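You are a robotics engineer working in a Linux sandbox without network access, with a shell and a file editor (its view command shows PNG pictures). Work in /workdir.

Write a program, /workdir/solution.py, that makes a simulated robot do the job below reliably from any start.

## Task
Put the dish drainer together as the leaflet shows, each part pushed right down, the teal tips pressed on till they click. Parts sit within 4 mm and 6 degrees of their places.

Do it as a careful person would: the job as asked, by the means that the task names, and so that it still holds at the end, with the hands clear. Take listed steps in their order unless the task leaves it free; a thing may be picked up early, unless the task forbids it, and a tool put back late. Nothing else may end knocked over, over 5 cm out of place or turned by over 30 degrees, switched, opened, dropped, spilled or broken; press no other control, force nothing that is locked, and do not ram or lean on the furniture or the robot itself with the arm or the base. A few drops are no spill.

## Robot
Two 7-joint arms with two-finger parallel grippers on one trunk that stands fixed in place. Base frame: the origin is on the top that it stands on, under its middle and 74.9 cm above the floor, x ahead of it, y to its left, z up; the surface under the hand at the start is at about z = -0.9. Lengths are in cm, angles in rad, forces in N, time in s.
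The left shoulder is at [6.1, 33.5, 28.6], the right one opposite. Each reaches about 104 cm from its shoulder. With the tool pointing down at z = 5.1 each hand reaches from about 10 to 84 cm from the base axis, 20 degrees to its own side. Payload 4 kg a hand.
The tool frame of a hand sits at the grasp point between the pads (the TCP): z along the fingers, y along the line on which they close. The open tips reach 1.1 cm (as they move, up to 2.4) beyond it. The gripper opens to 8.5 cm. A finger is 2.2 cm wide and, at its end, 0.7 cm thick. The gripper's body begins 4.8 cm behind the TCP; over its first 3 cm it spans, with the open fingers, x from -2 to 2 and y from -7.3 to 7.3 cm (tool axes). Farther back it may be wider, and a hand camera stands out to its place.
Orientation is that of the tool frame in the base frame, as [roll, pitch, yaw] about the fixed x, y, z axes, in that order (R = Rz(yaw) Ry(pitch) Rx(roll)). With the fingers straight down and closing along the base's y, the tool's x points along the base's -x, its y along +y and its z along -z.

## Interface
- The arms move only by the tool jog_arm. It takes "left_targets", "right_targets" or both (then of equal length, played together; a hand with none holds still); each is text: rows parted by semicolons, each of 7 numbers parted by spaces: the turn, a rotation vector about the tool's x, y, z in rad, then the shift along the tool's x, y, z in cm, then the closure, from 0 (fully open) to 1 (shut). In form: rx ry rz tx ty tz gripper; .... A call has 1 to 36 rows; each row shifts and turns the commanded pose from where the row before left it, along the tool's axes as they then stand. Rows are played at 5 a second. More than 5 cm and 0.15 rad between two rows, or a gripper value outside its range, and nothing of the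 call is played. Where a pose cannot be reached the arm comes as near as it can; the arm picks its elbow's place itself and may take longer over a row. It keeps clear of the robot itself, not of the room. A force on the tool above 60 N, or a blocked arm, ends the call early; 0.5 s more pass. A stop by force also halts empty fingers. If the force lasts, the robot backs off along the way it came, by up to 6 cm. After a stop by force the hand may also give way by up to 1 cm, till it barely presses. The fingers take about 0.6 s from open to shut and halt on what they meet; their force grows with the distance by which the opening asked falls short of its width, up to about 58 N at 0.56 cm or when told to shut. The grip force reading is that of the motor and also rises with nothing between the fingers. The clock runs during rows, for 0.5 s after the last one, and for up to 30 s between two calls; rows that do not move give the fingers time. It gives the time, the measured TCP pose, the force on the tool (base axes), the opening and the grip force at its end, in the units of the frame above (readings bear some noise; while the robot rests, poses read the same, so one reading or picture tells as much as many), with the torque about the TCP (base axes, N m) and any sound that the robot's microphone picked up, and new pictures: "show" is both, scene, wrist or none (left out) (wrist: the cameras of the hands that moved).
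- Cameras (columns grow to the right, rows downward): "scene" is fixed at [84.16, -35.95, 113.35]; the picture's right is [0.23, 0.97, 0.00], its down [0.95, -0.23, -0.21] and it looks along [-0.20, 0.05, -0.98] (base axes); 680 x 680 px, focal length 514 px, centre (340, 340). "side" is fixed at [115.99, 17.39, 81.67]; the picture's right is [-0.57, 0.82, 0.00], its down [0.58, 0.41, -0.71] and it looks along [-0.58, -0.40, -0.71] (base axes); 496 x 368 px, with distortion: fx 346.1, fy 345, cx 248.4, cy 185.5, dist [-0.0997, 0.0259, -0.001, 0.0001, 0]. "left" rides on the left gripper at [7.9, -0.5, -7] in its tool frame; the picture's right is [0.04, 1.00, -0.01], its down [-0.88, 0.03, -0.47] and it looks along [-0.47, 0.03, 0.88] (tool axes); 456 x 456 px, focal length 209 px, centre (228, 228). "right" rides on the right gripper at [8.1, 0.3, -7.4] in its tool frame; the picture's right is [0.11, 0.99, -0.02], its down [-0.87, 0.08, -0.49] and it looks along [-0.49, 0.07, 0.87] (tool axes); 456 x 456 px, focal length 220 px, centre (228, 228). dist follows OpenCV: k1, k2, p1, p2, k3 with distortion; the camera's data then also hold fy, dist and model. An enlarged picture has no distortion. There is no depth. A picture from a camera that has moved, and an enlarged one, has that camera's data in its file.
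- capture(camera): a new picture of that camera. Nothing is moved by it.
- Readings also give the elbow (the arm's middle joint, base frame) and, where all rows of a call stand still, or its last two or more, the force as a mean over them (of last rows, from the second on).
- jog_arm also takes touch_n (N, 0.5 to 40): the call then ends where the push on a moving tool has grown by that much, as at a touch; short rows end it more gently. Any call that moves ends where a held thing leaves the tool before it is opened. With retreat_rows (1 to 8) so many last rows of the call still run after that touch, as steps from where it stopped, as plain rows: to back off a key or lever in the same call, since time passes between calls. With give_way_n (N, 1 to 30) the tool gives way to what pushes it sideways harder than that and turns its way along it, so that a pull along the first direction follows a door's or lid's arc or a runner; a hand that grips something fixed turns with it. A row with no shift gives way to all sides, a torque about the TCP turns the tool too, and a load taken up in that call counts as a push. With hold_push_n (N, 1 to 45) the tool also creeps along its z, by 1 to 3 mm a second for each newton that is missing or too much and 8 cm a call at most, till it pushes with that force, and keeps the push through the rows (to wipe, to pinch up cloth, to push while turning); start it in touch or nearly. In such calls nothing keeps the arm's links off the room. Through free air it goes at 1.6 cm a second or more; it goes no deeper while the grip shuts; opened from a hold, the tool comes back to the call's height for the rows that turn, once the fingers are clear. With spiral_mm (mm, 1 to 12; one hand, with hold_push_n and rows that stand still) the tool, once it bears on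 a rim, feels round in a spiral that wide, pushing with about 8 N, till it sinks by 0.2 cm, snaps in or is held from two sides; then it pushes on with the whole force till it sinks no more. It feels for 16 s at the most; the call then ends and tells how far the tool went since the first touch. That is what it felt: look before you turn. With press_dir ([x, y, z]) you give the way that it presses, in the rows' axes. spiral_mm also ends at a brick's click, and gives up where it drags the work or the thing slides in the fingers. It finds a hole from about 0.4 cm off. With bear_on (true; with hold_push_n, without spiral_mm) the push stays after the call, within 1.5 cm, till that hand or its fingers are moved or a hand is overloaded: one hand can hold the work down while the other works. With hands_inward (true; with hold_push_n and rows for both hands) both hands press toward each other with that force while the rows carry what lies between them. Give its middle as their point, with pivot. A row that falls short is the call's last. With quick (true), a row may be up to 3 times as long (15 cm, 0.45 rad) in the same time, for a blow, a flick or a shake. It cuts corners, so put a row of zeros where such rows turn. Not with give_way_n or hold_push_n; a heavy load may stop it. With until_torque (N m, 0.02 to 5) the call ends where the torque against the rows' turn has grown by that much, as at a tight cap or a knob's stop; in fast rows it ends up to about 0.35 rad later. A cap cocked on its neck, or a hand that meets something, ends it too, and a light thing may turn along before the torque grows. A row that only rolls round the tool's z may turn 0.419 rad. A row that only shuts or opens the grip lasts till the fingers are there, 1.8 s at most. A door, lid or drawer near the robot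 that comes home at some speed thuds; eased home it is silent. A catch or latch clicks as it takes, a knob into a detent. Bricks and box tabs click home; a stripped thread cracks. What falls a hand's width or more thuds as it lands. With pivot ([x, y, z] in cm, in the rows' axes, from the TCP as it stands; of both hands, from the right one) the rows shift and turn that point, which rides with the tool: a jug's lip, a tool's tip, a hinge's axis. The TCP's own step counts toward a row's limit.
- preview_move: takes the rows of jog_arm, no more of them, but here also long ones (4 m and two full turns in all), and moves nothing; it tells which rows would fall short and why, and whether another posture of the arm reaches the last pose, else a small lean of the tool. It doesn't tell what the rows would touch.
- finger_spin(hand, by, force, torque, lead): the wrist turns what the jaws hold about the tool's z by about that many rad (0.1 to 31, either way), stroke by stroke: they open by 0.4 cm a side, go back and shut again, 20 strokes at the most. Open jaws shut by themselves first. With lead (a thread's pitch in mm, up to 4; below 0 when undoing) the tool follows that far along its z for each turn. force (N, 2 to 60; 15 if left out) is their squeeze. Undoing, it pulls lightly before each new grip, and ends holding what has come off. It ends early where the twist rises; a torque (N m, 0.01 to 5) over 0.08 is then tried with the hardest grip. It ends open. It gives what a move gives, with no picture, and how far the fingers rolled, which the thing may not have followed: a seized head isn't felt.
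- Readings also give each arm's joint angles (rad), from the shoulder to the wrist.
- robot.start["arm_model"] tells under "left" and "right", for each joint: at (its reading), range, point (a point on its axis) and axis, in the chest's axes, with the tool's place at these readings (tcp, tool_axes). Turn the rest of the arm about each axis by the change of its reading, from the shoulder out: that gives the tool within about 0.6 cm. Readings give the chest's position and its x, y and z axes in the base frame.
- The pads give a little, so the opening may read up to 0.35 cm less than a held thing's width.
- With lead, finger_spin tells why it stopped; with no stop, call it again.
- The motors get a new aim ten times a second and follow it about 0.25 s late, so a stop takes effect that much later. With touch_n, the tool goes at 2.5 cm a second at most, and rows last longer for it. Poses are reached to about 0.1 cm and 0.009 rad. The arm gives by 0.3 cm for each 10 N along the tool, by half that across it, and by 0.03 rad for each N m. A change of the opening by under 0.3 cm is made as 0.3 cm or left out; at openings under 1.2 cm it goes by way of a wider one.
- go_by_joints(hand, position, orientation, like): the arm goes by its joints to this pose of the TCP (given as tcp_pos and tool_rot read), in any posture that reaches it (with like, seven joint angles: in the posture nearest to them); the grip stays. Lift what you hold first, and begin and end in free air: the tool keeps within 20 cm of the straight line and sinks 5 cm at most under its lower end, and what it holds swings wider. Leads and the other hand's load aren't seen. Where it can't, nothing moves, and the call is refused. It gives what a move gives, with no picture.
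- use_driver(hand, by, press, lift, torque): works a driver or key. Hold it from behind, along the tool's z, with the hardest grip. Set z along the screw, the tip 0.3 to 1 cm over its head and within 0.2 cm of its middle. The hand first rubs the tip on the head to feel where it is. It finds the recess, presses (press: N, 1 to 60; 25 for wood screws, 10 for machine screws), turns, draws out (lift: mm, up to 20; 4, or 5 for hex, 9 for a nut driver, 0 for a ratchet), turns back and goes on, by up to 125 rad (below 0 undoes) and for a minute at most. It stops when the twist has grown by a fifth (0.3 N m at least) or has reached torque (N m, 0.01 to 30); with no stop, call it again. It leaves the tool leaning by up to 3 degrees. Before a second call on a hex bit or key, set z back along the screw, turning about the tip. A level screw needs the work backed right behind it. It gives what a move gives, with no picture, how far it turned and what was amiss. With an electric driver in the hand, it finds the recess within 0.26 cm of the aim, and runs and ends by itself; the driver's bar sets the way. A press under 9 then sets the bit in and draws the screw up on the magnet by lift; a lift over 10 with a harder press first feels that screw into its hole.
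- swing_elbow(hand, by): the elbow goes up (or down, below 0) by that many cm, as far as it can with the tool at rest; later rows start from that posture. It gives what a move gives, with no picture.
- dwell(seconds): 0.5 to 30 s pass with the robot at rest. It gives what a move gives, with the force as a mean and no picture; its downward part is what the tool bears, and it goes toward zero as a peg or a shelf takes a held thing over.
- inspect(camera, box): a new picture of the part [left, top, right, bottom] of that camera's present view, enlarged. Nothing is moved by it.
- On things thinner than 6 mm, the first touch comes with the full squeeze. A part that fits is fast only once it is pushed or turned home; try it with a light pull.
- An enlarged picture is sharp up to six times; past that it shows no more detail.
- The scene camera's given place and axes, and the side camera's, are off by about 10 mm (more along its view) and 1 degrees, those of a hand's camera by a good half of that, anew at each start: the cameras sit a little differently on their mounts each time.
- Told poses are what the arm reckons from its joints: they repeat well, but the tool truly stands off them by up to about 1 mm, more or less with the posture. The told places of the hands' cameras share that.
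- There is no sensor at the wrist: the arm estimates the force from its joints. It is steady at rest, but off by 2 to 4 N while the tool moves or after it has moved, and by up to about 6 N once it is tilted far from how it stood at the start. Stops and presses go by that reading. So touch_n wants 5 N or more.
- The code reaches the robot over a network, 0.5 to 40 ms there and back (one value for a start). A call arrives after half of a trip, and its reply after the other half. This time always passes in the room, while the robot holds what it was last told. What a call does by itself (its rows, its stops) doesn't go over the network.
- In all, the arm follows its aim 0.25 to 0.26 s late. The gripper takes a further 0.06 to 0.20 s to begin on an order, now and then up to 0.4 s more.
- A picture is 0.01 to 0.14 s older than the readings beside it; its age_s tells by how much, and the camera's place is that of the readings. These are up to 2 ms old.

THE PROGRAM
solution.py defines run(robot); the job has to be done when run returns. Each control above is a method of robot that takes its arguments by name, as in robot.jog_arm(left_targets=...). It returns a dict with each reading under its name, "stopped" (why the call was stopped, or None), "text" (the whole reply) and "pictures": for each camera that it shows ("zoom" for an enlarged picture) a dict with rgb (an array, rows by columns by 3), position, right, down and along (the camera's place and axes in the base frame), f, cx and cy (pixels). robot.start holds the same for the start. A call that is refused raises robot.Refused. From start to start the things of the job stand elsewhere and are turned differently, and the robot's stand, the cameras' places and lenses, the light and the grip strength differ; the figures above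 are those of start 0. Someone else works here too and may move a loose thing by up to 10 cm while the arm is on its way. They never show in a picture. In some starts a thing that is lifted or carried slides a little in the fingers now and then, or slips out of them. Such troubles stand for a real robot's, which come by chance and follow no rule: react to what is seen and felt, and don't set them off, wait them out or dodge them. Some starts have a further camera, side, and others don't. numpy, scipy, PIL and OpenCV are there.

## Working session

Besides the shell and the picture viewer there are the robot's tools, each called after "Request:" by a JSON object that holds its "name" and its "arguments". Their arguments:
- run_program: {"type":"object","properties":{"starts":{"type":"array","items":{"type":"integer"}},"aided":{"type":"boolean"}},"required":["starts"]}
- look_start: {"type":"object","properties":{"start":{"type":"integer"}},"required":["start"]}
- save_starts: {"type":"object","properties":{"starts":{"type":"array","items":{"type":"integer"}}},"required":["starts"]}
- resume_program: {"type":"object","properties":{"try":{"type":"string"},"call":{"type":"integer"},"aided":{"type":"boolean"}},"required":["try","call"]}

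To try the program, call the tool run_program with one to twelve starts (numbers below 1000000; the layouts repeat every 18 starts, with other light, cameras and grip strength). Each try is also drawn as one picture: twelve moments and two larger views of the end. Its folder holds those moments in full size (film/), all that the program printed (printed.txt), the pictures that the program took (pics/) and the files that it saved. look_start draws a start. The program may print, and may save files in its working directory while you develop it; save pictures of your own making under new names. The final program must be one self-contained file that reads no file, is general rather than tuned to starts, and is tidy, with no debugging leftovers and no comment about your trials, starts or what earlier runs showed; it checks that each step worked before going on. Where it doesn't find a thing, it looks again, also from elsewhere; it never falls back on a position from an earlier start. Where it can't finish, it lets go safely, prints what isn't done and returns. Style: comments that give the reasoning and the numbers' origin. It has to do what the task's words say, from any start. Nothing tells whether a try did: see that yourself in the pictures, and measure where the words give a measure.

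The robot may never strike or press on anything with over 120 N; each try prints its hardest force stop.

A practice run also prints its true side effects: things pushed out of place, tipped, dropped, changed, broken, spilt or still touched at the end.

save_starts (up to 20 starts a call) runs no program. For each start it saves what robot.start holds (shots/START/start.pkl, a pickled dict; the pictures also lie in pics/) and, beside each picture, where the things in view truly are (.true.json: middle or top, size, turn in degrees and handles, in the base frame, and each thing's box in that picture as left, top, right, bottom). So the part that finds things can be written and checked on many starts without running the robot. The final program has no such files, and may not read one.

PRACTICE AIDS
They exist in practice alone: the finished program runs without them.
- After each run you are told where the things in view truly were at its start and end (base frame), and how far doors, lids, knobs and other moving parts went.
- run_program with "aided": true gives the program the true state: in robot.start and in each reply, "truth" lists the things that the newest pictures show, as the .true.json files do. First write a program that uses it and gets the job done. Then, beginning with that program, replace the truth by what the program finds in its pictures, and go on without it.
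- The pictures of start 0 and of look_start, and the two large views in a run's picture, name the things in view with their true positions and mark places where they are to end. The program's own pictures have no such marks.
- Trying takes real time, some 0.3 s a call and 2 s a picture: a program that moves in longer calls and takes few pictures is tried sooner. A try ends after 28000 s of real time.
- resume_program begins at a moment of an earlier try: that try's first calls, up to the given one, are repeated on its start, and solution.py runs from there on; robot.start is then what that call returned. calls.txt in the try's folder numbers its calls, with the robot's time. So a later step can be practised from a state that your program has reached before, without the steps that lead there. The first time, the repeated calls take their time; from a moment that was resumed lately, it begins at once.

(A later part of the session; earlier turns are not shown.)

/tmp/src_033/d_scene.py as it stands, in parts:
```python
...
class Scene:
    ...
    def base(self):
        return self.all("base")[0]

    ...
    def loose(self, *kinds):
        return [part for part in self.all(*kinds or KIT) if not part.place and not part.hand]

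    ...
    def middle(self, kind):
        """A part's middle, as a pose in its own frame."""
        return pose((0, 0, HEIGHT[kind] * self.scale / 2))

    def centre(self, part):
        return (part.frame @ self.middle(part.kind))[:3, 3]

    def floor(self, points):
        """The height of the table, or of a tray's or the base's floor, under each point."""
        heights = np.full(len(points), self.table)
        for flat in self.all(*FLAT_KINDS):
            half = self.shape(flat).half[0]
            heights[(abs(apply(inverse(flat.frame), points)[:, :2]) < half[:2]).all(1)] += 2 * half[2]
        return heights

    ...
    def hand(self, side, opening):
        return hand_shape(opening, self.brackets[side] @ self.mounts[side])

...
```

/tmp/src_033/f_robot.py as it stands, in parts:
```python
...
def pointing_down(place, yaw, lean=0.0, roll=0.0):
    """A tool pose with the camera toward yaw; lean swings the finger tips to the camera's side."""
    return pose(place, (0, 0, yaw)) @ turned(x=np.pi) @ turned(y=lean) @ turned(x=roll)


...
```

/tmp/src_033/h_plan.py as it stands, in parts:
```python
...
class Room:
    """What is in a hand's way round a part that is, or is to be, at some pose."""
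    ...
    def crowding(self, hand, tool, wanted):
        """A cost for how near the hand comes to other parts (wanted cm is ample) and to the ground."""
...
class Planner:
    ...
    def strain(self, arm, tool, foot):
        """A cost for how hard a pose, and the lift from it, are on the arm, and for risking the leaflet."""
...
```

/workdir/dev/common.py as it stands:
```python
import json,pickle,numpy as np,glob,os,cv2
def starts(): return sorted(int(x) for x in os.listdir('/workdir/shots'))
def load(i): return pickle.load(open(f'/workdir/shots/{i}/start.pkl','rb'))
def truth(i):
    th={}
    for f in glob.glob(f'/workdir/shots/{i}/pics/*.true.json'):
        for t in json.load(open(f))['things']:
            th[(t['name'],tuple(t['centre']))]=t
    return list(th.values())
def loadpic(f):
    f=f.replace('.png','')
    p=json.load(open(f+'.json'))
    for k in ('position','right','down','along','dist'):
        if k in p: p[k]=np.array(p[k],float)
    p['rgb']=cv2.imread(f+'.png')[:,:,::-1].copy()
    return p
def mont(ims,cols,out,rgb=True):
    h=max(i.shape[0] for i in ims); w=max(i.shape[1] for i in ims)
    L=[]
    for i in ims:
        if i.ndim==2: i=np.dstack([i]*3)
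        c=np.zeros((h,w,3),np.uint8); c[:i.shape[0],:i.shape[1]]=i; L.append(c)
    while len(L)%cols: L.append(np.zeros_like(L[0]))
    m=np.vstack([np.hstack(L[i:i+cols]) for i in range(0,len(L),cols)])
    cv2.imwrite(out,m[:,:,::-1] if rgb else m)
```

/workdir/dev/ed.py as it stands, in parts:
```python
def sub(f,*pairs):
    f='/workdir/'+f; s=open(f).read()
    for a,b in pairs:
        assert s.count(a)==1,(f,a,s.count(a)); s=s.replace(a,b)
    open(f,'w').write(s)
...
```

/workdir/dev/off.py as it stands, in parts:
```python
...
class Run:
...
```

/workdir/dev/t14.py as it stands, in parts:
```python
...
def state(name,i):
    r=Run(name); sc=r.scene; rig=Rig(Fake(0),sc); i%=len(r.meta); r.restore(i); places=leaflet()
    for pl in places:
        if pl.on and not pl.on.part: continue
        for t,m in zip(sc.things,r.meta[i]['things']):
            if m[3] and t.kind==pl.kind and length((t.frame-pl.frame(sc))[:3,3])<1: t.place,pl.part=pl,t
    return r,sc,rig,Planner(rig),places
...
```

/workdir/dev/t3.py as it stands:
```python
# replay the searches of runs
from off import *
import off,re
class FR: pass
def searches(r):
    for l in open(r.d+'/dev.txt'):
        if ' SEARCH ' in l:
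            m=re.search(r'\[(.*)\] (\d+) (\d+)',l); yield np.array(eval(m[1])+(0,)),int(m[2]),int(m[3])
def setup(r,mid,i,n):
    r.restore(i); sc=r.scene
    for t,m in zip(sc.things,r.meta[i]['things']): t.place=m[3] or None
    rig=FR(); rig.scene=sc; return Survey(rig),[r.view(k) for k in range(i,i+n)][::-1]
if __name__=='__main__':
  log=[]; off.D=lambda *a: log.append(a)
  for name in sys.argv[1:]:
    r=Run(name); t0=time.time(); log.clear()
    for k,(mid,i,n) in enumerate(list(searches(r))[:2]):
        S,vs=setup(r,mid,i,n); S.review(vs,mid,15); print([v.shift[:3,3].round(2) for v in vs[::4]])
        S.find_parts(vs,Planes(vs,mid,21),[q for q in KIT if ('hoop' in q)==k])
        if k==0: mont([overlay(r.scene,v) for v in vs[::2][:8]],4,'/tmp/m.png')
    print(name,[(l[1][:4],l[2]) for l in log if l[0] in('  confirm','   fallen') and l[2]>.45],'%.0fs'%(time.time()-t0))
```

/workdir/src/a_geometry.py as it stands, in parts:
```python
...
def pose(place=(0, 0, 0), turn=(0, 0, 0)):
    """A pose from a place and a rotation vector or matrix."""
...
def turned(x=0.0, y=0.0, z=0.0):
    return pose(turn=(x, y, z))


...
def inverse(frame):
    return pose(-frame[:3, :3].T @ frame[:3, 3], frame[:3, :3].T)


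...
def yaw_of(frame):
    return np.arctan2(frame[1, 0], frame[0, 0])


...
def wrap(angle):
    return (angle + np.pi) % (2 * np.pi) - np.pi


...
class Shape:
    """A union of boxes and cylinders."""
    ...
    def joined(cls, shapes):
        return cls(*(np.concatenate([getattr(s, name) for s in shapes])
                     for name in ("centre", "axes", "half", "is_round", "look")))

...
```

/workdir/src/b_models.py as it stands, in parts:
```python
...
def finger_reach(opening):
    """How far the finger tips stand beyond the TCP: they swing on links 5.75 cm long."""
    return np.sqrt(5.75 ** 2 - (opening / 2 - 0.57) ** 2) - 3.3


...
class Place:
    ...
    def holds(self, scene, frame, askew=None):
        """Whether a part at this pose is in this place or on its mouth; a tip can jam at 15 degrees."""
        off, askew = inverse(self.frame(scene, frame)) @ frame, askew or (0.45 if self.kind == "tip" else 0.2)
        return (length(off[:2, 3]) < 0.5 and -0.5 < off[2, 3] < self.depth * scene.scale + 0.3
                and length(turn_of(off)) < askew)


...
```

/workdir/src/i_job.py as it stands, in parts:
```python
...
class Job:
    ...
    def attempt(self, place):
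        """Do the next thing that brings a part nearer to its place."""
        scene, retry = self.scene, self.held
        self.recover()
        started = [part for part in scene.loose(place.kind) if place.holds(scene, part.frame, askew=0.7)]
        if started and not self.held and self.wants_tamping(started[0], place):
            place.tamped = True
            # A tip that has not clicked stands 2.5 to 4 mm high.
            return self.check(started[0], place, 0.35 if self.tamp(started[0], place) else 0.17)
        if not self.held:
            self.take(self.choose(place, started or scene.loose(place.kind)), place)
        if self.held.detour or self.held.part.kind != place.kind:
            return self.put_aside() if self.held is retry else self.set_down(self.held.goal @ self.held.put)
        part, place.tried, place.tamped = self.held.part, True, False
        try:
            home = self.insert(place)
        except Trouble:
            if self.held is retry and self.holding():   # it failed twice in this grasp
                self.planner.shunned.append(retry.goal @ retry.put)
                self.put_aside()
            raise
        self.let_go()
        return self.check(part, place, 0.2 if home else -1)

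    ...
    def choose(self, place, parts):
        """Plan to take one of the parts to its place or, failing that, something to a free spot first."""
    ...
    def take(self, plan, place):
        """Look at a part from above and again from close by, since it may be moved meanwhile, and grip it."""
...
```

Request:
{"name": "resume_program", "arguments": {"try": "033_start48", "call": 563}}

```text
start 48: the program ran to its end; ended at 1165 s after 317 calls; force stops 0; side effects: none; picture: runs/041_start48/film.png
truly, at the start (base frame, cm): drainer base middle [51.2, -11.8, 0.9], turned 82.0 degrees; tall black hoop middle [46.3, -44.3, 5.0], turned 116.0 degrees; tall black hoop middle [57.1, -42.3, 5.0], turned -115.0 degrees; tall black hoop middle [48.5, -39.9, 5.0], turned 105.0 degrees; low teal hoop middle [58.8, -47.2, 3.2], turned -134.0 degrees; low teal hoop middle [50.7, -33.0, 3.2], turned 80.0 degrees; low teal hoop middle [57.7, -37.1, 3.2], turned -87.0 degrees; black peg middle [65.6, 11.6, 4.4], turned 153.0 degrees; black peg middle [62.5, 13.6, 4.4], turned 105.0 degrees; black peg middle [59.1, 14.0, 4.4], turned 117.0 degrees; black peg middle [52.1, 18.2, 4.4], turned 107.0 degrees; cutlery holder middle [62.1, 26.8, 4.0], turned -86.0 degrees; black divider middle [70.9, 23.6, 5.0], turned 69.0 degrees; teal tip middle [70.0, 16.9, 0.7], turned -151.0 degrees; teal tip middle [62.4, 17.2, 0.7], turned 48.0 degrees; teal tip middle [58.2, 21.4, 0.7], turned 116.0 degrees
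truly, at the end (base frame, cm): drainer base middle [51.0, -11.7, 0.9], turned 82.0 degrees; tall black hoop middle [46.7, -21.1, 5.9], turned 83.0 degrees; tall black hoop middle [47.1, -18.3, 5.9], turned -98.0 degrees; tall black hoop middle [46.4, -23.8, 5.9], turned 83.0 degrees; low teal hoop middle [47.9, -12.9, 4.1], turned -98.0 degrees; low teal hoop middle [48.2, -10.2, 4.1], turned 82.0 degrees; low teal hoop middle [47.5, -15.6, 4.1], turned -97.0 degrees; black peg middle [58.0, -8.2, 5.3], turned 130.0 degrees; black peg middle [57.3, -13.6, 5.3], turned 82.0 degrees; black peg middle [56.6, -18.9, 5.3], turned 80.0 degrees; black peg middle [55.8, -24.3, 5.3], turned 70.0 degrees; cutlery holder middle [49.4, -1.5, 4.9], turned -98.0 degrees; black divider middle [49.4, -1.5, 6.3], turned -98.0 degrees; teal tip middle [58.0, -8.2, 9.9], turned -84.0 degrees; teal tip middle [56.6, -18.9, 9.9], turned -66.0 degrees; teal tip middle [55.8, -24.3, 9.9], turned 25.0 degrees
The dish drainer is put together.
```

```bash
cd /workdir/dev; F=1 python3 strokes.py '041*' | cut -c1-330; grep -E "TROUBLE|RETRY|SLID|sight" ../runs/041*/dev.txt | cut -c1-150
```

```text
48 12 r.31 1:83 2/3:79 5/5:75 8/6:71 10/9:69 12/12:63 15/14:62 17/16:57 20/17:10 e0/1:48 2:81 2/3:79 5/4:71 8/7:67 10/10:65 12/12:62 e0/0:89 <80 11 3>
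48 12 Tr 1:84 2/4:77 5/5:76 8/8:75 10/11:74 12/10:73 14/13:71 16/16:65 19/18:60 21/19:41 22/22:39 25/24:35 27/27:33 30/30:29 *32/32:-11 e0/1:12 <-14 1 2>
48 13 r.31 1:81 2/3:77 5/4:74 7/7:72 10/10:66 12/12:60 e0/1:94 <81 15 3 C0.84>
48 13 Tr 1:80 2/3:73 5/5:71 8/8:67 10/11:64 12/13:61 15/15:52 18/16:48 20/19:47 22/22:36 25/25:31 *27/20:-11 e0/-0:-4 <-8 0 0>
48 14 l.16 2:88 2/2:84 5/4:80 8/7:71 10/10:66 12/11:64 e0/1:88 <85 5 1>
48 14 Tr 0:84 2/2:66 5/5:57 8/8:55 10/10:51 12/12:45 15/16:36 18/17:33 20/19:30 *22/18:-15 e0/1:8 <-6 21 0>
48 15 l.00 2:76 2/3:74 5/5:70 8/7:67 10/10:66 12/12:56 12/12:56 e0/2:99 <79 21 4>
48 15 Tr 1:83 2/2:77 5/5:68 8/8:65 10/10:63 12/13:63 15/15:53 18/18:51 20/21:48 22/22:36 25/25:32 28/28:31 30/30:28 32/32:23 *35/35:-15 e0/-1:2 <-11 10 0>
 753.6 #19   sight 2 1.69 peg 0.99/135 base 0.91/364 tip 1.00/32 [-0.1  -0.09  0.15] [-0.001  0.004  0.   ]
 755.6 #22   sight 2 1.69 peg 0.95/119 base 0.91/384 tip 1.00/32 [-0.02  0.05  0.01] [-0.001  0.008 -0.001]
 772.4 #34   RETRY
 774.5 #38   sight 2 1.64 peg 0.94/132 base 0.91/375 tip 1.00/27 [ 0.13  0.02 -0.4 ] [0.008 0.049 0.   ]
 852.8 #101   sight 2 1.64 peg 0.93/146 base 0.84/440 tip 1.00/32 [-0.09 -0.02  0.11] [ 0.004 -0.003  0.   ]
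 854.8 #104   sight 2 1.64 peg 0.95/131 base 0.82/469 tip 1.00/30 [-0.01 -0.03  0.02] [0.006 0.011 0.001]
 939.0 #167   sight 2 1.64 peg 0.98/199 base 0.84/466 tip 0.98/45 [-0.06  0.04  0.11] [-0.004  0.012 -0.   ]
 941.1 #170   sight 2 1.64 peg 1.00/193 base 0.83/479 tip 1.00/49 [-0.02 -0.03 -0.01] [0.001 0.003 0.001]
1038.4 #234   sight 2 1.69 peg 0.99/188 base 0.90/417 tip 1.00/43 [-0.11  0.    0.07] [-0.005  0.002  0.   ]
1040.5 #237   sight 2 1.69 peg 0.99/178 base 0.90/351 tip 1.00/46 [-0.01  0.01  0.04] [ 0.     0.002 -0.   ]
```

```bash
cd /workdir/dev; cat t14.py | head -40; cat t17.py | head -30; python3 - <<'E'
from off import *
r=Run('033_start48')
print([ (i,m['call']) for i,m in enumerate(r.meta) if 874<m['call']<882])
E
```

```text
# planner state at a view of a run
from t3 import *
class Fake:
    Refused=Exception
    def __init__(s,i): s.start=load(i)
def state(name,i):
    r=Run(name); sc=r.scene; rig=Rig(Fake(0),sc); i%=len(r.meta); r.restore(i); places=leaflet()
    for pl in places:
        if pl.on and not pl.on.part: continue
        for t,m in zip(sc.things,r.meta[i]['things']):
            if m[3] and t.kind==pl.kind and length((t.frame-pl.frame(sc))[:3,3])<1: t.place,pl.part=pl,t
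    return r,sc,rig,Planner(rig),places
if __name__=='__main__':
  for name,i in (('016_start31',-1),('016_start29',300)):
    r,sc,rig,P,places=state(name,i)
    part=min(sc.loose('tip'),key=lambda t:length((t.frame-sc.base.frame)[:3,3])); L=inverse(sc.base.frame)@part.frame
    print(name,sc.centre(part),(L@sc.middle('tip'))[:3,3]/sc.scale,L[:3,2]); room=Room(sc,part,part.frame); print('covered',room.covered)
    out=[]
    for g in grasps('tip',sc.scale,True):
        for tool in room.tools(g):
            for gap in (.8,.5,.3):
                c=room.crowding(sc.hand('right',g.width+2*gap),tool,1.0)
                if c<np.inf: out.append((round(g.cost+c+slant(tool),1),round(c,1),gap,g.contact.round(1).tolist(),(inverse(sc.base.frame)@tool)[:3,2].round(2).tolist(),[round(P.strain(a,tool,room.foot),1) for a in rig.arms.values()]))
    print(len(out)); [print(o) for o in sorted(out)[:6]]
from t14 import *
for name,i in (('023_start40',-1),('023_start42',-1),('016_start31',-1),('016_start29',300)):
    r,sc,rig,P,places=state(name,i)
    for part in sc.loose('tip'):
        if not has_fallen(part.frame): continue
        t0=time.time(); p=P.rough_removal(part,np.array([38,36*np.sign(part.frame[1,3]),sc.table]))
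        print(name,p and (p.cost,p.arm.side,p.opening,p.grasp.contact,(part.frame@p.pick)[:3,2],(p.goal@p.put)[:3,3]),time.time()-t0)
[(370, 875), (371, 876), (372, 878), (373, 881)]
```

```bash
cd /workdir/dev; cat > t20.py <<'E'
from t14 import *
r,sc,rig,P,places=state('033_start48',372)
for part in sc.loose('tip'):
    L=inverse(sc.base.frame)@part.frame
    print(sc.centre(part),(L@sc.middle('tip'))[:3,3]/sc.scale,L[:3,2]); room=Room(sc,part,part.frame); print('covered',room.covered)
    # brute force: any hand orientation, ball pinch
    rng=np.random.default_rng(0); c=sc.centre(part); ok=[]
    hands={s:Shape.joined([sc.hand(s,o) for o in (2.6,1.9)]) for s in ('right',)}
    t0=time.time()
    for i in range(30000):
        yaw,lean,roll=rng.uniform(-np.pi,np.pi),rng.uniform(-1.2,1.2),rng.uniform(-.6,.6)*(i%2)
        aside,depth=rng.uniform(-.85,.85),rng.uniform(0,.6)
        tool=pointing_down(c,yaw,0,roll)@turned(y=lean)@pose(-np.array([aside,0,finger_reach(1.9)-depth]))
        k=room.crowding(hands['right'],tool,1.0)
        if k<np.inf: ok.append((round(k,1),round(wrap(yaw-yaw_of(sc.base.frame)),2),round(lean,2),round(roll,2),round(aside,2),round(depth,2),round(P.strain(rig.arms['right'],tool,room.foot),1),round(P.strain(rig.arms['left'],tool,room.foot),1)))
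    print(len(ok),time.time()-t0); [print([float(x) for x in o]) for o in sorted(ok)[:10]]
E
python3 t20.py
```

```text
[ 52.713 -19.586   1.57 ] [-7.703 -2.742  2.275] [ 0.001 -0.     1.   ]
covered False
0 16.48142433166504
[ 57.684 -23.506   1.552] [-11.002  -8.301   2.26 ] [-0.761  0.649  0.001]
covered False
81 16.276350498199463
[0.0, -1.48, -0.89, 0.0, 0.51, 0.02, inf, inf]
[0.0, -1.42, -0.83, 0.0, 0.57, 0.07, inf, inf]
[0.0, -1.41, -0.77, -0.11, 0.63, 0.03, inf, inf]
[0.0, 1.46, 1.1, 0.0, -0.61, 0.03, inf, inf]
[0.0, 1.5, 0.98, -0.0, -0.5, 0.04, inf, inf]
[0.0, 1.52, 0.91, 0.0, -0.52, 0.09, inf, inf]
[0.0, 1.52, 0.96, -0.0, -0.66, 0.04, inf, inf]
[0.0, 1.52, 1.17, 0.0, -0.55, 0.11, inf, inf]
[0.0, 1.57, 1.13, -0.0, -0.69, 0.01, inf, inf]
[0.0, 1.6, 0.85, 0.0, -0.56, 0.0, inf, inf]
```

```bash
cd /workdir/dev; sed -i 's/range(30000)/range(150000 if has_fallen(part.frame) else 1)/; s/for o in sorted(ok)\[:10\]/for o in sorted(o for o in ok if min(o[-2:])<99)[:14]/' t20.py; python3 t20.py
```

```text
[ 52.713 -19.586   1.57 ] [-7.703 -2.742  2.275] [ 0.001 -0.     1.   ]
covered False
0 0.0006036758422851562
[ 57.684 -23.506   1.552] [-11.002  -8.301   2.26 ] [-0.761  0.649  0.001]
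covered False
502 80.43886494636536
```

```bash
cd /workdir; grep -n -A12 "def distance" src/a_geometry.py; sed -n 1,95p src/d_scene.py
```

```text
115:    def distance(self, points):
116-        """Signed distance of each point from the shape."""
117-        local = (points[None] - self.centre[:, None]) @ self.axes
118-        over = abs(local) - self.half[:, None]
119-        r = self.is_round
120-        over[r, :, 0] = np.hypot(local[r, :, 0], local[r, :, 1]) - self.half[r, :1]
121-        over[r, :, 1] = -np.inf
122-        return (length(np.maximum(over, 0)) + np.minimum(over.max(-1), 0)).min(0)
123-
124-    def corners(self):
125-        signs = np.array(list(itertools.product((-1, 1), repeat=3)))
126-        return (self.centre[:, None] + (signs * self.half[:, None]) @ self.axes.transpose(0, 2, 1)).reshape(-1, 3)
127-


# --------------------------------------------------------------------------
# What is believed about the table, and how pictures correct it.
# --------------------------------------------------------------------------

FROM_GUESS = [0.6, 0.5, 0.4, 0.3, 0.2, 0.1]     # edge search ranges, round by round
FROM_NEAR = [0.3, 0.2, 0.12, 0.08]


def leeway(across, up, tilt, yaw, pivot=None):
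    """How far a pose may be off: six deviations, in the axes of a pivot given relative to the thing."""
    return np.array([across, across, up, tilt, tilt, yaw]), np.eye(4) if pivot is None else pivot


def evidence(share, count):
    """How much a fit speaks for a pose: edges found count for it, edges missed against it."""
    return count * (share - 0.5)


class Scene:
    """The things found so far, the kit's scale and the cameras' calibration."""

    def __init__(self):
        self.things, self.places = [], leaflet()
        self.scale = 1.0
        self.clutter = {}   # for each side, balls in what has been seen on the table besides the kit
        self.mounts = {camera: np.eye(4) for camera in ("left", "right")}
        self.brackets = {}  # each hand camera's told pose in its tool frame

    def all(self, *kinds):
        return [thing for thing in self.things if thing.kind in kinds]

    @property
    def base(self):
        return self.all("base")[0]

    @property
    def table(self):
        return self.base.frame[2, 3]

    def loose(self, *kinds):
        return [part for part in self.all(*kinds or KIT) if not part.place and not part.hand]

    def besides(self, thing):
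        return [other for other in self.things if other is not thing and not other.hand]

    def middle(self, kind):
        """A part's middle, as a pose in its own frame."""
        return pose((0, 0, HEIGHT[kind] * self.scale / 2))

    def centre(self, part):
        return (part.frame @ self.middle(part.kind))[:3, 3]

    def floor(self, points):
        """The height of the table, or of a tray's or the base's floor, under each point."""
        heights = np.full(len(points), self.table)
        for flat in self.all(*FLAT_KINDS):
            half = self.shape(flat).half[0]
            heights[(abs(apply(inverse(flat.frame), points)[:, :2]) < half[:2]).all(1)] += 2 * half[2]
        return heights

    def above_floor(self, thing):
        balls = self.balls([thing], 0.4)
        return (balls[:, 2] - balls[:, 3] - self.floor(balls[:, :3])).min()

    def leaflet_top(self, points):
        """How high the leaflet may stand at each point.

        It is propped up between the robot and the base, 42 cm wide, and leans back by 30 degrees
        to a height of 26 cm. The bounds leave it 8 cm of play to either side.
        """
        back, aside = (self.base.frame[:2, 3] - points[:, :2]).T
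        return self.table + np.minimum(np.minimum(1.75 * (back - 9), 26), 6 * (34 - abs(aside)))

    def put(self, thing, frame, staying=()):
        """Give a thing a new pose; the base takes its fitted parts along."""
        for part in self.things:
            if part.place and thing in self.all("base") and part not in staying:
                part.frame = frame @ inverse(thing.frame) @ part.frame
        thing.frame = pose(frame[:3, 3], turn_of(frame))     # or rounding errors would compound from fit to fit

    def balls(self, things, step):
        return np.concatenate([np.zeros((0, 4))] + [self.shape(thing).skin(step) for thing in things])

    def overlap(self, thing):
        """The share of a thing that would lie within other things; but a tip may have a peg in it."""
        others = Shape.joined([self.shape(t) for t in self.besides(thing) if (thing.kind, t.kind) != ("tip", "peg")])
        balls = self.balls([thing], 1.0)
        return np.mean(others.distance(balls[:, :3]) < np.maximum(0.3 * balls[:, 3], balls[:, 3] - 0.3))

    def supported(self, thing):
        """Whether a thing rests on the table or on another; the parts drawn on the leaflet hang in the air."""
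        others, balls = Shape.joined([self.shape(t) for t in self.besides(thing)]), self.balls([thing], 1.0)
        return (np.minimum(others.distance(balls[:, :3]), balls[:, 2] - self.table) - balls[:, 3]).min() < 0.9
```

```bash
cd /workdir/dev; python3 - <<'E'
from ed import *
sub('src/i_job.py',
('''        started = [part for part in scene.loose(place.kind) if place.holds(scene, part.frame, askew=0.7)]
''','''        loose = scene.loose(place.kind)
        started = [part for part in loose if place.holds(scene, part.frame, askew=0.7)]
'''),
('''            self.take(self.choose(place, started or scene.loose(place.kind)), place)
''','''            # What has fallen onto the base goes first, before the others fence it in.
            strays = [part for part in loose if scene.floor(scene.centre(part)[None])[0] > scene.table + 1]
            self.take(self.choose(place, started or strays or loose), place)
'''))
E
python3 lint.py; bash build.sh; rm -rf /tmp/src_042; cp -r ../src /tmp/src_042
```

```text
(no output)
```

Request:
{"name": "run_program", "arguments": {"starts": [59,60,61,63,64,65,66,67,68,69]}}

```text
start 59: the program ran to its end; ended at 1077 s after 846 calls; force stops 0; side effects: none; picture: runs/042_start59/film.png
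truly, at the start (base frame, cm): drainer base middle [46.0, -3.8, 0.7], turned 94.0 degrees; tall black hoop middle [46.9, -35.3, 4.9], turned 56.0 degrees; tall black hoop middle [54.9, -43.0, 4.9], turned -133.0 degrees; tall black hoop middle [58.2, -31.1, 4.9], turned 30.0 degrees; low teal hoop middle [55.5, -40.2, 3.1], turned -128.0 degrees; low teal hoop middle [43.3, -39.4, 3.1], turned 57.0 degrees; low teal hoop middle [46.7, -27.3, 3.1], turned -104.0 degrees; black peg middle [62.9, 19.1, 4.3], turned 67.0 degrees; black peg middle [57.5, 17.5, 4.3], turned -89.0 degrees; black peg middle [52.2, 18.1, 4.3], turned 49.0 degrees; black peg middle [48.3, 16.9, 4.3], turned -173.0 degrees; cutlery holder middle [53.5, 32.3, 3.9], turned -94.0 degrees; black divider middle [63.8, 30.5, 4.9], turned 88.0 degrees; teal tip middle [62.9, 23.2, 0.6], turned -172.0 degrees; teal tip middle [59.2, 21.5, 0.6], turned 156.0 degrees; teal tip middle [54.9, 21.7, 0.6], turned 61.0 degrees
truly, at the end (base frame, cm): drainer base middle [45.9, -3.8, 0.7], turned 94.0 degrees; tall black hoop middle [43.5, -11.1, 5.8], turned 94.0 degrees; tall black hoop middle [43.7, -13.9, 5.8], turned -86.0 degrees; tall black hoop middle [43.9, -16.6, 5.8], turned 95.0 degrees; low teal hoop middle [43.2, -8.4, 4.0], turned -86.0 degrees; low teal hoop middle [43.1, -5.6, 4.0], turned 94.0 degrees; low teal hoop middle [42.9, -2.8, 4.0], turned -86.0 degrees; black peg middle [52.9, -9.8, 5.2], turned 40.0 degrees; black peg middle [53.3, -15.1, 5.2], turned -115.0 degrees; black peg middle [52.5, -4.3, 5.2], turned 24.0 degrees; black peg middle [52.1, 1.1, 5.2], turned 161.0 degrees; cutlery holder middle [42.2, 5.9, 4.8], turned -86.0 degrees; black divider middle [42.2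, 6.0, 6.3], turned 94.0 degrees; teal tip middle [52.9, -9.8, 9.9], turned -108.0 degrees; teal tip middle [52.1, 1.1, 9.9], turned -95.0 degrees; teal tip middle [52.5, -4.3, 9.9], turned 66.0 degrees
The dish drainer is put together.

start 60: the program ran to its end; ended at 1010 s after 790 calls; force stops 0; side effects: none; picture: runs/042_start60/film.png
truly, at the start (base frame, cm): drainer base middle [48.2, -2.1, 1.4], turned -23.0 degrees; tall black hoop middle [40.1, -40.9, 5.4], turned -153.0 degrees; tall black hoop middle [49.4, -42.8, 5.4], turned -29.0 degrees; tall black hoop middle [47.1, -50.3, 5.4], turned -120.0 degrees; low teal hoop middle [43.7, -35.7, 3.7], turned 61.0 degrees; low teal hoop middle [38.0, -45.6, 3.7], turned -146.0 degrees; low teal hoop middle [53.8, -37.4, 3.7], turned 47.0 degrees; black peg middle [60.5, 10.5, 4.9], turned -144.0 degrees; black peg middle [53.6, 13.4, 4.9], turned -84.0 degrees; black peg middle [50.3, 15.9, 4.9], turned 10.0 degrees; black peg middle [49.8, 19.0, 4.9], turned 172.0 degrees; cutlery holder middle [57.2, 25.9, 4.4], turned 158.0 degrees; black divider middle [66.5, 21.1, 5.5], turned 57.0 degrees; teal tip middle [63.6, 15.8, 1.2], turned -155.0 degrees; teal tip middle [58.4, 18.5, 1.2], turned -27.0 degrees; teal tip middle [55.4, 18.3, 1.2], turned 42.0 degrees
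truly, at the end (base frame, cm): drainer base middle [48.3, -2.1, 1.4], turned -23.0 degrees; tall black hoop middle [40.5, 4.4, 6.3], turned -23.0 degrees; tall black hoop middle [38.1, 5.4, 6.3], turned -24.0 degrees; tall black hoop middle [43.0, 3.3, 6.3], turned -23.0 degrees; low teal hoop middle [50.5, 0.1, 4.6], turned 156.0 degrees; low teal hoop middle [48.0, 1.2, 4.6], turned -24.0 degrees; low teal hoop middle [45.5, 2.3, 4.6], turned 157.0 degrees; black peg middle [35.1, -3.3, 5.8], turned -138.0 degrees; black peg middle [39.9, -5.4, 5.7], turned -123.0 degrees; black peg middle [44.9, -7.6, 5.8], turned 14.0 degrees; black peg middle [49.7, -9.6, 5.8], turned 151.0 degrees; cutlery holder middle [58.3, -3.2, 5.3], turned -24.0 degrees; black divider middle [58.3, -3.2, 6.7], turned -25.0 degrees; teal tip middle [49.7, -9.6, 10.3], turned -115.0 degrees; teal tip middle [44.9, -7.6, 10.3], turned 35.0 degrees; teal tip middle [39.8, -5.4, 10.3], turned 108.0 degrees
The dish drainer is put together.

start 61: the program ran to its end; ended at 994 s after 767 calls; force stops 0; side effects: none; picture: runs/042_start61/film.png
truly, at the start (base frame, cm): drainer base middle [40.5, -18.2, 0.9], turned 79.0 degrees; tall black hoop middle [40.9, -60.6, 4.8], turned -33.0 degrees; tall black hoop middle [43.4, -55.1, 4.8], turned -95.0 degrees; tall black hoop middle [41.7, -50.2, 4.8], turned -126.0 degrees; low teal hoop middle [50.6, -60.8, 3.2], turned 75.0 degrees; low teal hoop middle [51.9, -54.9, 3.2], turned 19.0 degrees; low teal hoop middle [51.9, -49.0, 3.2], turned -148.0 degrees; black peg middle [62.4, -1.3, 4.3], turned 36.0 degrees; black peg middle [57.8, -0.2, 4.3], turned -62.0 degrees; black peg middle [54.6, 1.9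, 4.3], turned -96.0 degrees; black peg middle [48.6, 2.0, 4.3], turned 177.0 degrees; cutlery holder middle [55.2, 11.5, 3.9], turned 48.0 degrees; black divider middle [64.7, 10.3, 4.9], turned 77.0 degrees; teal tip middle [61.8, 4.1, 0.7], turned -122.0 degrees; teal tip middle [57.3, 2.7, 0.7], turned 143.0 degrees; teal tip middle [53.3, 6.4, 0.7], turned -106.0 degrees
truly, at the end (base frame, cm): drainer base middle [40.5, -18.1, 0.9], turned 79.0 degrees; tall black hoop middle [35.8, -26.8, 5.7], turned 79.0 degrees; tall black hoop middle [35.3, -29.4, 5.7], turned -101.0 degrees; tall black hoop middle [36.4, -24.3, 5.7], turned -101.0 degrees; low teal hoop middle [37.9, -16.5, 4.0], turned 79.0 degrees; low teal hoop middle [36.9, -21.7, 4.0], turned 79.0 degrees; low teal hoop middle [37.4, -19.1, 4.0], turned -101.0 degrees; black peg middle [45.4, -25.4, 5.2], turned 10.0 degrees; black peg middle [44.3, -30.5, 5.2], turned -74.0 degrees; black peg middle [46.4, -20.3, 5.2], turned -123.0 degrees; black peg middle [47.4, -15.2, 5.2], turned 152.0 degrees; cutlery holder middle [39.5, -8.3, 4.7], turned 79.0 degrees; black divider middle [39.5, -8.3, 6.1], turned 79.0 degrees; teal tip middle [46.4, -20.3, 9.7], turned -45.0 degrees; teal tip middle [47.4, -15.2, 9.6], turned -121.0 degrees; teal tip middle [44.3, -30.5, 9.6], turned 168.0 degrees
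Trying anew, as the holder is no longer where it was.
The dish drainer is put together.

start 63: the program ran to its end; ended at 925 s after 747 calls; force stops 0; side effects: none; picture: runs/042_start63/film.png
truly, at the start (base frame, cm): drainer base middle [48.1, 2.8, 1.2], turned 89.0 degrees; tall black hoop middle [55.2, -17.8, 5.3], turned -128.0 degrees; tall black hoop middle [42.3, -24.3, 5.3], turned -61.0 degrees; tall black hoop middle [55.4, -25.1, 5.3], turned 72.0 degrees; low teal hoop middle [44.7, -32.0, 3.6], turned 74.0 degrees; low teal hoop middle [44.4, -19.5, 3.6], turned 116.0 degrees; low teal hoop middle [53.7, -29.7, 3.6], turned -88.0 degrees; black peg middle [59.9, 26.9, 4.7], turned -36.0 degrees; black peg middle [55.9, 27.4, 4.7], turned -116.0 degrees; black peg middle [52.5, 24.9, 4.7], turned -117.0 degrees; black peg middle [44.1, 28.9, 4.7], turned -12.0 degrees; cutlery holder middle [50.4, 37.7, 4.3], turned -103.0 degrees; black divider middle [61.8, 37.8, 5.3], turned 84.0 degrees; teal tip middle [60.4, 31.6, 1.0], turned 140.0 degrees; teal tip middle [55.7, 30.5, 1.0], turned -53.0 degrees; teal tip middle [53.0, 29.3, 1.0], turned 44.0 degrees
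truly, at the end (base frame, cm): drainer base middle [48.1, 2.8, 1.2], turned 89.0 degrees; tall black hoop middle [44.8, -9.7, 6.2], turned -91.0 degrees; tall black hoop middle [44.9, -4.2, 6.2], turned -91.0 degrees; tall black hoop middle [44.9, -7.0, 6.2], turned 89.0 degrees; low teal hoop middle [45.2, 4.0, 4.5], turned 89.0 degrees; low teal hoop middle [45.0, -1.4, 4.5], turned 89.0 degrees; low teal hoop middle [45.1, 1.3, 4.5], turned -91.0 degrees; black peg middle [54.7, 7.0, 5.6], turned -69.0 degrees; black peg middle [54.5, 1.6, 5.6], turned -147.0 degrees; black peg middle [54.2, -9.1, 5.7], turned -149.0 degrees; black peg middle [54.4, -3.8, 5.6], turned -43.0 degrees; cutlery holder middle [45.4, 12.8, 5.2], turned -91.0 degrees; black divider middle [45.4, 12.8, 6.6], turned -91.0 degrees; teal tip middle [54.6, 1.6, 10.3], turned 168.0 degrees; teal tip middle [54.4, -3.8, 10.3], turned -9.0 degrees; teal tip middle [54.7, 7.0, 10.3], turned 63.0 degrees
The dish drainer is put together.

start 64: the program ran to its end; ended at 1084 s after 859 calls; force stops 0; side effects: none; picture: runs/042_start64/film.png
truly, at the start (base frame, cm): drainer base middle [49.2, -2.9, 1.2], turned 88.0 degrees; tall black hoop middle [53.6, -42.0, 5.5], turned -97.0 degrees; tall black hoop middle [65.6, -37.7, 5.5], turned -123.0 degrees; tall black hoop middle [53.6, -34.6, 5.5], turned -66.0 degrees; low teal hoop middle [63.1, -31.2, 3.7], turned 92.0 degrees; low teal hoop middle [61.8, -27.2, 3.7], turned 102.0 degrees; low teal hoop middle [52.7, -28.4, 3.7], turned -59.0 degrees; black peg middle [68.1, 21.8, 5.0], turned 20.0 degrees; black peg middle [59.4, 21.5, 5.0], turned 163.0 degrees; black peg middle [56.5, 20.4, 5.0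], turned -88.0 degrees; black peg middle [51.3, 20.7, 5.0], turned 129.0 degrees; cutlery holder middle [56.3, 32.9, 4.5], turned 114.0 degrees; black divider middle [67.3, 32.8, 5.6], turned 87.0 degrees; teal tip middle [67.0, 27.6, 1.0], turned 149.0 degrees; teal tip middle [62.8, 24.6, 1.0], turned 19.0 degrees; teal tip middle [55.8, 26.0, 1.0], turned 82.0 degrees
truly, at the end (base frame, cm): drainer base middle [49.2, -3.0, 1.2], turned 89.0 degrees; tall black hoop middle [46.0, -10.4, 6.6], turned -92.0 degrees; tall black hoop middle [45.7, -16.1, 6.5], turned -91.0 degrees; tall black hoop middle [45.8, -13.3, 6.5], turned -92.0 degrees; low teal hoop middle [45.9, -7.5, 4.7], turned 89.0 degrees; low teal hoop middle [46.1, -1.7, 4.7], turned 89.0 degrees; low teal hoop middle [46.0, -4.6, 4.7], turned -91.0 degrees; black peg middle [56.1, 1.6, 5.9], turned 4.0 degrees; black peg middle [55.9, -9.9, 5.9], turned 118.0 degrees; black peg middle [56.0, -4.1, 5.9], turned -105.0 degrees; black peg middle [55.7, -15.6, 5.9], turned 98.0 degrees; cutlery holder middle [46.3, 7.5, 5.4], turned 89.0 degrees; black divider middle [46.3, 7.5, 6.9], turned -92.0 degrees; teal tip middle [56.0, -4.1, 10.8], turned -110.0 degrees; teal tip middle [55.6, -15.6, 10.8], turned 92.0 degrees; teal tip middle [55.9, -9.9, 10.8], turned 143.0 degrees
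Trying anew, as the left arm stopped in row 5 (left hand): the held thing left the tool; the commanded pose is now the measured one.
The dish drainer is put together.

start 65: the program ran to its end; ended at 1022 s after 770 calls; force stops 0; side effects: none; picture: runs/042_start65/film.png
truly, at the start (base frame, cm): drainer base middle [56.1, -5.5, 1.1], turned 111.0 degrees; tall black hoop middle [67.7, -40.3, 5.4], turned -58.0 degrees; tall black hoop middle [79.2, -32.5, 5.4], turned -15.0 degrees; tall black hoop middle [66.4, -26.9, 5.4], turned -88.0 degrees; low teal hoop middle [79.6, -38.0, 3.6], turned 130.0 degrees; low teal hoop middle [66.1, -31.3, 3.6], turned 79.0 degrees; low teal hoop middle [76.1, -24.3, 3.6], turned -97.0 degrees; black peg middle [68.2, 19.8, 4.8], turned 53.0 degrees; black peg middle [62.8, 23.2, 4.8], turned -65.0 degrees; black peg middle [57.1, 21.1, 4.8], turned -143.0 degrees; black peg middle [53.5, 20.1, 4.8], turned -135.0 degrees; cutlery holder middle [56.2, 33.7, 4.4], turned -101.0 degrees; black divider middle [65.5, 34.4, 5.5], turned 104.0 degrees; teal tip middle [68.3, 27.5, 0.9], turned -4.0 degrees; teal tip middle [61.2, 26.2, 0.9], turned -118.0 degrees; teal tip middle [57.9, 24.9, 0.9], turned -55.0 degrees
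truly, at the end (base frame, cm): drainer base middle [56.2, -5.5, 1.1], turned 111.0 degrees; tall black hoop middle [57.0, -16.3, 6.3], turned -69.0 degrees; tall black hoop middle [58.1, -19.0, 6.4], turned -69.0 degrees; tall black hoop middle [56.1, -13.6, 6.4], turned -69.0 degrees; low teal hoop middle [54.9, -10.9, 4.6], turned 112.0 degrees; low teal hoop middle [53.9, -8.2, 4.6], turned 111.0 degrees; low teal hoop middle [52.8, -5.5, 4.5], turned -69.0 degrees; black peg middle [62.9, -4.0, 5.8], turned 31.0 degrees; black peg middle [60.8, 1.3, 5.8], turned -72.0 degrees; black peg middle [65.0, -9.3, 5.8], turned -168.0 degrees; black peg middle [67.1, -14.6, 5.8], turned -158.0 degrees; cutlery holder middle [49.5, 3.1, 5.3], turned -69.0 degrees; black divider middle [49.5, 3.1, 6.8], turned 111.0 degrees; teal tip middle [65.0, -9.3, 10.7], turned 16.0 degrees; teal tip middle [62.9, -4.0, 10.7], turned -66.0 degrees; teal tip middle [60.8, 1.3, 10.7], turned -32.0 degrees
The dish drainer is put together.

start 66: the program ran to its end; ended at 1100 s after 855 calls; force stops 0; side effects: none; picture: runs/042_start66/film.png
truly, at the start (base frame, cm): drainer base middle [51.2, -11.8, 0.9], turned 82.0 degrees; tall black hoop middle [46.3, -44.3, 5.0], turned 116.0 degrees; tall black hoop middle [57.1, -42.3, 5.0], turned -115.0 degrees; tall black hoop middle [48.5, -39.9, 5.0], turned 105.0 degrees; low teal hoop middle [58.8, -47.2, 3.2], turned -134.0 degrees; low teal hoop middle [50.7, -33.0, 3.2], turned 80.0 degrees; low teal hoop middle [57.7, -37.1, 3.2], turned -87.0 degrees; black peg middle [65.6, 11.6, 4.4], turned 153.0 degrees; black peg middle [62.5, 13.6, 4.4], turned 105.0 degrees; black peg middle [59.1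, 14.0, 4.4], turned 117.0 degrees; black peg middle [52.1, 18.2, 4.4], turned 107.0 degrees; cutlery holder middle [62.1, 26.8, 4.0], turned -86.0 degrees; black divider middle [70.9, 23.6, 5.0], turned 69.0 degrees; teal tip middle [70.0, 16.9, 0.7], turned -151.0 degrees; teal tip middle [62.4, 17.2, 0.7], turned 48.0 degrees; teal tip middle [58.2, 21.4, 0.7], turned 116.0 degrees
truly, at the end (base frame, cm): drainer base middle [51.2, -11.8, 0.9], turned 82.0 degrees; tall black hoop middle [47.0, -21.2, 5.9], turned 83.0 degrees; tall black hoop middle [47.3, -18.5, 5.9], turned -98.0 degrees; tall black hoop middle [46.6, -23.9, 5.9], turned 83.0 degrees; low teal hoop middle [48.1, -13.0, 4.1], turned -98.0 degrees; low teal hoop middle [48.5, -10.3, 4.1], turned 82.0 degrees; low teal hoop middle [47.7, -15.7, 4.1], turned -98.0 degrees; black peg middle [58.3, -8.3, 5.3], turned 131.0 degrees; black peg middle [57.6, -13.7, 5.3], turned 82.0 degrees; black peg middle [56.8, -19.0, 5.3], turned 80.0 degrees; black peg middle [56.1, -24.4, 5.3], turned 69.0 degrees; cutlery holder middle [49.7, -1.7, 4.9], turned -98.0 degrees; black divider middle [49.7, -1.7, 6.3], turned -98.0 degrees; teal tip middle [58.2, -8.3, 9.9], turned -84.0 degrees; teal tip middle [56.2, -24.3, 9.9], turned -67.0 degrees; teal tip middle [56.8, -19.0, 9.9], turned 33.0 degrees
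The dish drainer is put together.

start 67: the program ran to its end; ended at 1081 s after 819 calls; force stops 0; side effects: none; picture: runs/042_start67/film.png
truly, at the start (base frame, cm): drainer base middle [52.3, -9.9, 0.8], turned 89.0 degrees; tall black hoop middle [48.8, -40.1, 5.1], turned 7.0 degrees; tall black hoop middle [59.8, -41.2, 5.1], turned 0.0 degrees; tall black hoop middle [60.3, -31.8, 5.1], turned 86.0 degrees; low teal hoop middle [58.8, -47.6, 3.3], turned -97.0 degrees; low teal hoop middle [47.7, -46.1, 3.3], turned -120.0 degrees; low teal hoop middle [48.6, -33.7, 3.3], turned 92.0 degrees; black peg middle [70.7, 13.3, 4.5], turned -76.0 degrees; black peg middle [65.8, 11.9, 4.5], turned 31.0 degrees; black peg middle [60.7, 14.0, 4.5], turned -33.0 degrees; black peg middle [55.0, 14.0, 4.5], turned 17.0 degrees; cutlery holder middle [57.9, 25.3, 4.1], turned -100.0 degrees; black divider middle [71.3, 24.6, 5.2], turned 87.0 degrees; teal tip middle [69.0, 16.5, 0.6], turned 170.0 degrees; teal tip middle [65.8, 15.5, 0.6], turned 107.0 degrees; teal tip middle [62.1, 18.5, 0.6], turned 76.0 degrees
truly, at the end (base frame, cm): drainer base middle [52.1, -10.0, 0.8], turned 89.0 degrees; tall black hoop middle [48.8, -20.3, 6.0], turned 89.0 degrees; tall black hoop middle [48.8, -23.2, 6.0], turned 89.0 degrees; tall black hoop middle [48.9, -17.4, 6.0], turned 89.0 degrees; low teal hoop middle [49.0, -8.7, 4.2], turned -91.0 degrees; low teal hoop middle [48.9, -14.5, 4.2], turned -91.0 degrees; low teal hoop middle [49.0, -11.6, 4.2], turned 89.0 degrees; black peg middle [59.0, -5.5, 5.5], turned -91.0 degrees; black peg middle [58.9, -11.1, 5.5], turned 2.0 degrees; black peg middle [58.8, -16.8, 5.5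], turned -64.0 degrees; black peg middle [58.7, -22.5, 5.5], turned -15.0 degrees; cutlery holder middle [49.2, 0.3, 5.0], turned -91.0 degrees; black divider middle [49.2, 0.3, 6.5], turned 90.0 degrees; teal tip middle [58.9, -11.2, 10.3], turned -144.0 degrees; teal tip middle [58.8, -16.8, 10.3], turned 2.0 degrees; teal tip middle [58.7, -22.4, 10.3], turned 1.0 degrees
The dish drainer is put together.

start 68: the program ran to its end; ended at 1392 s after 1016 calls; force stops 0; side effects: none; picture: runs/042_start68/film.png
truly, at the start (base frame, cm): drainer base middle [55.1, 6.4, 1.0], turned 92.0 degrees; tall black hoop middle [57.3, -27.6, 5.0], turned -137.0 degrees; tall black hoop middle [69.6, -20.5, 5.0], turned 135.0 degrees; tall black hoop middle [61.6, -16.3, 5.0], turned -91.0 degrees; low teal hoop middle [68.7, -30.7, 3.3], turned 57.0 degrees; low teal hoop middle [60.0, -23.1, 3.3], turned -160.0 degrees; low teal hoop middle [67.8, -25.3, 3.3], turned 96.0 degrees; black peg middle [64.1, 36.6, 4.4], turned 18.0 degrees; black peg middle [61.8, 33.7, 4.4], turned -151.0 degrees; black peg middle [55.5, 29.2, 4.4], turned 130.0 degrees; black peg middle [52.0, 30.0, 4.4], turned 51.0 degrees; cutlery holder middle [50.1, 39.5, 4.0], turned -26.0 degrees; black divider middle [56.7, 46.1, 5.0], turned 126.0 degrees; teal tip middle [59.9, 42.1, 0.8], turned -9.0 degrees; teal tip middle [59.0, 36.5, 0.8], turned 62.0 degrees; teal tip middle [55.0, 34.7, 0.8], turned 63.0 degrees
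truly, at the end (base frame, cm): drainer base middle [55.0, 6.2, 1.0], turned 91.0 degrees; tall black hoop middle [52.5, -6.1, 6.0], turned -89.0 degrees; tall black hoop middle [52.4, -3.3, 5.8], turned 91.0 degrees; tall black hoop middle [52.3, -0.8, 5.8], turned -89.0 degrees; low teal hoop middle [52.2, 7.3, 4.1], turned 91.0 degrees; low teal hoop middle [52.2, 4.6, 4.1], turned -88.0 degrees; low teal hoop middle [52.3, 1.9, 4.2], turned 91.0 degrees; black peg middle [61.5, 0.1, 5.3], turned -25.0 degrees; black peg middle [61.3, 5.4, 5.3], turned 180.0 degrees; black peg middle [61.2, 10.7, 5.3], turned 102.0 degrees; black peg middle [61.6, -5.2, 5.3], turned 21.0 degrees; cutlery holder middle [51.9, 15.7, 4.9], turned -89.0 degrees; black divider middle [51.9, 15.8, 6.2], turned 91.0 degrees; teal tip middle [61.3, 5.4, 9.8], turned 53.0 degrees; teal tip middle [61.2, 10.7, 9.8], turned 140.0 degrees; teal tip middle [61.5, 0.1, 9.8], turned 123.0 degrees
Trying anew, as the right arm stopped in row 9 (right hand): the held thing left the tool; the commanded pose is now the measured one.
Trying anew, as a peg near the tall hoop has been moved.
Trying anew, as no peg was found that can be taken.
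The dish drainer is put together.

start 69: the program ran to its end; ended at 984 s after 758 calls; force stops 0; side effects: none; picture: runs/042_start69/film.png
truly, at the start (base frame, cm): drainer base middle [46.0, -5.8, 1.3], turned 80.0 degrees; tall black hoop middle [45.9, -43.5, 5.7], turned 42.0 degrees; tall black hoop middle [57.7, -39.3, 5.7], turned -33.0 degrees; tall black hoop middle [56.6, -30.2, 5.7], turned 95.0 degrees; low teal hoop middle [56.9, -35.3, 3.8], turned 123.0 degrees; low teal hoop middle [46.0, -36.9, 3.8], turned 24.0 degrees; low teal hoop middle [45.1, -30.5, 3.8], turned 98.0 degrees; black peg middle [60.2, 16.0, 5.1], turned 29.0 degrees; black peg middle [56.3, 17.3, 5.1], turned -148.0 degrees; black peg middle [50.2, 15.3, 5.1], turned -174.0 degrees; black peg middle [47.6, 17.6, 5.1], turned -152.0 degrees; cutlery holder middle [49.4, 28.3, 4.6], turned 111.0 degrees; black divider middle [61.1, 28.4, 5.7], turned 104.0 degrees; teal tip middle [63.1, 18.1, 1.1], turned -179.0 degrees; teal tip middle [56.4, 20.5, 1.1], turned 108.0 degrees; teal tip middle [52.8, 22.3, 1.1], turned -37.0 degrees
truly, at the end (base frame, cm): drainer base middle [45.8, -5.9, 1.3], turned 80.0 degrees; tall black hoop middle [40.8, -15.6, 6.6], turned 80.0 degrees; tall black hoop middle [40.3, -18.5, 6.6], turned -100.0 degrees; tall black hoop middle [41.4, -12.7, 6.6], turned 80.0 degrees; low teal hoop middle [41.9, -9.8, 4.8], turned 80.0 degrees; low teal hoop middle [42.9, -4.1, 4.8], turned 80.0 degrees; low teal hoop middle [42.4, -7.0, 4.8], turned 80.0 degrees; black peg middle [51.3, -13.8, 6.0], turned 5.0 degrees; black peg middle [50.3, -19.4, 6.0], turned 171.0 degrees; black peg middle [53.4, -2.5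, 6.0], turned 160.0 degrees; black peg middle [52.4, -8.1, 6.0], turned -175.0 degrees; cutlery holder middle [44.5, 5.0, 5.5], turned 80.0 degrees; black divider middle [44.5, 5.0, 7.1], turned 80.0 degrees; teal tip middle [53.4, -2.5, 10.9], turned -55.0 degrees; teal tip middle [51.3, -13.7, 10.9], turned 172.0 degrees; teal tip middle [52.4, -8.1, 10.9], turned 30.0 degrees
The dish drainer is put together.
```

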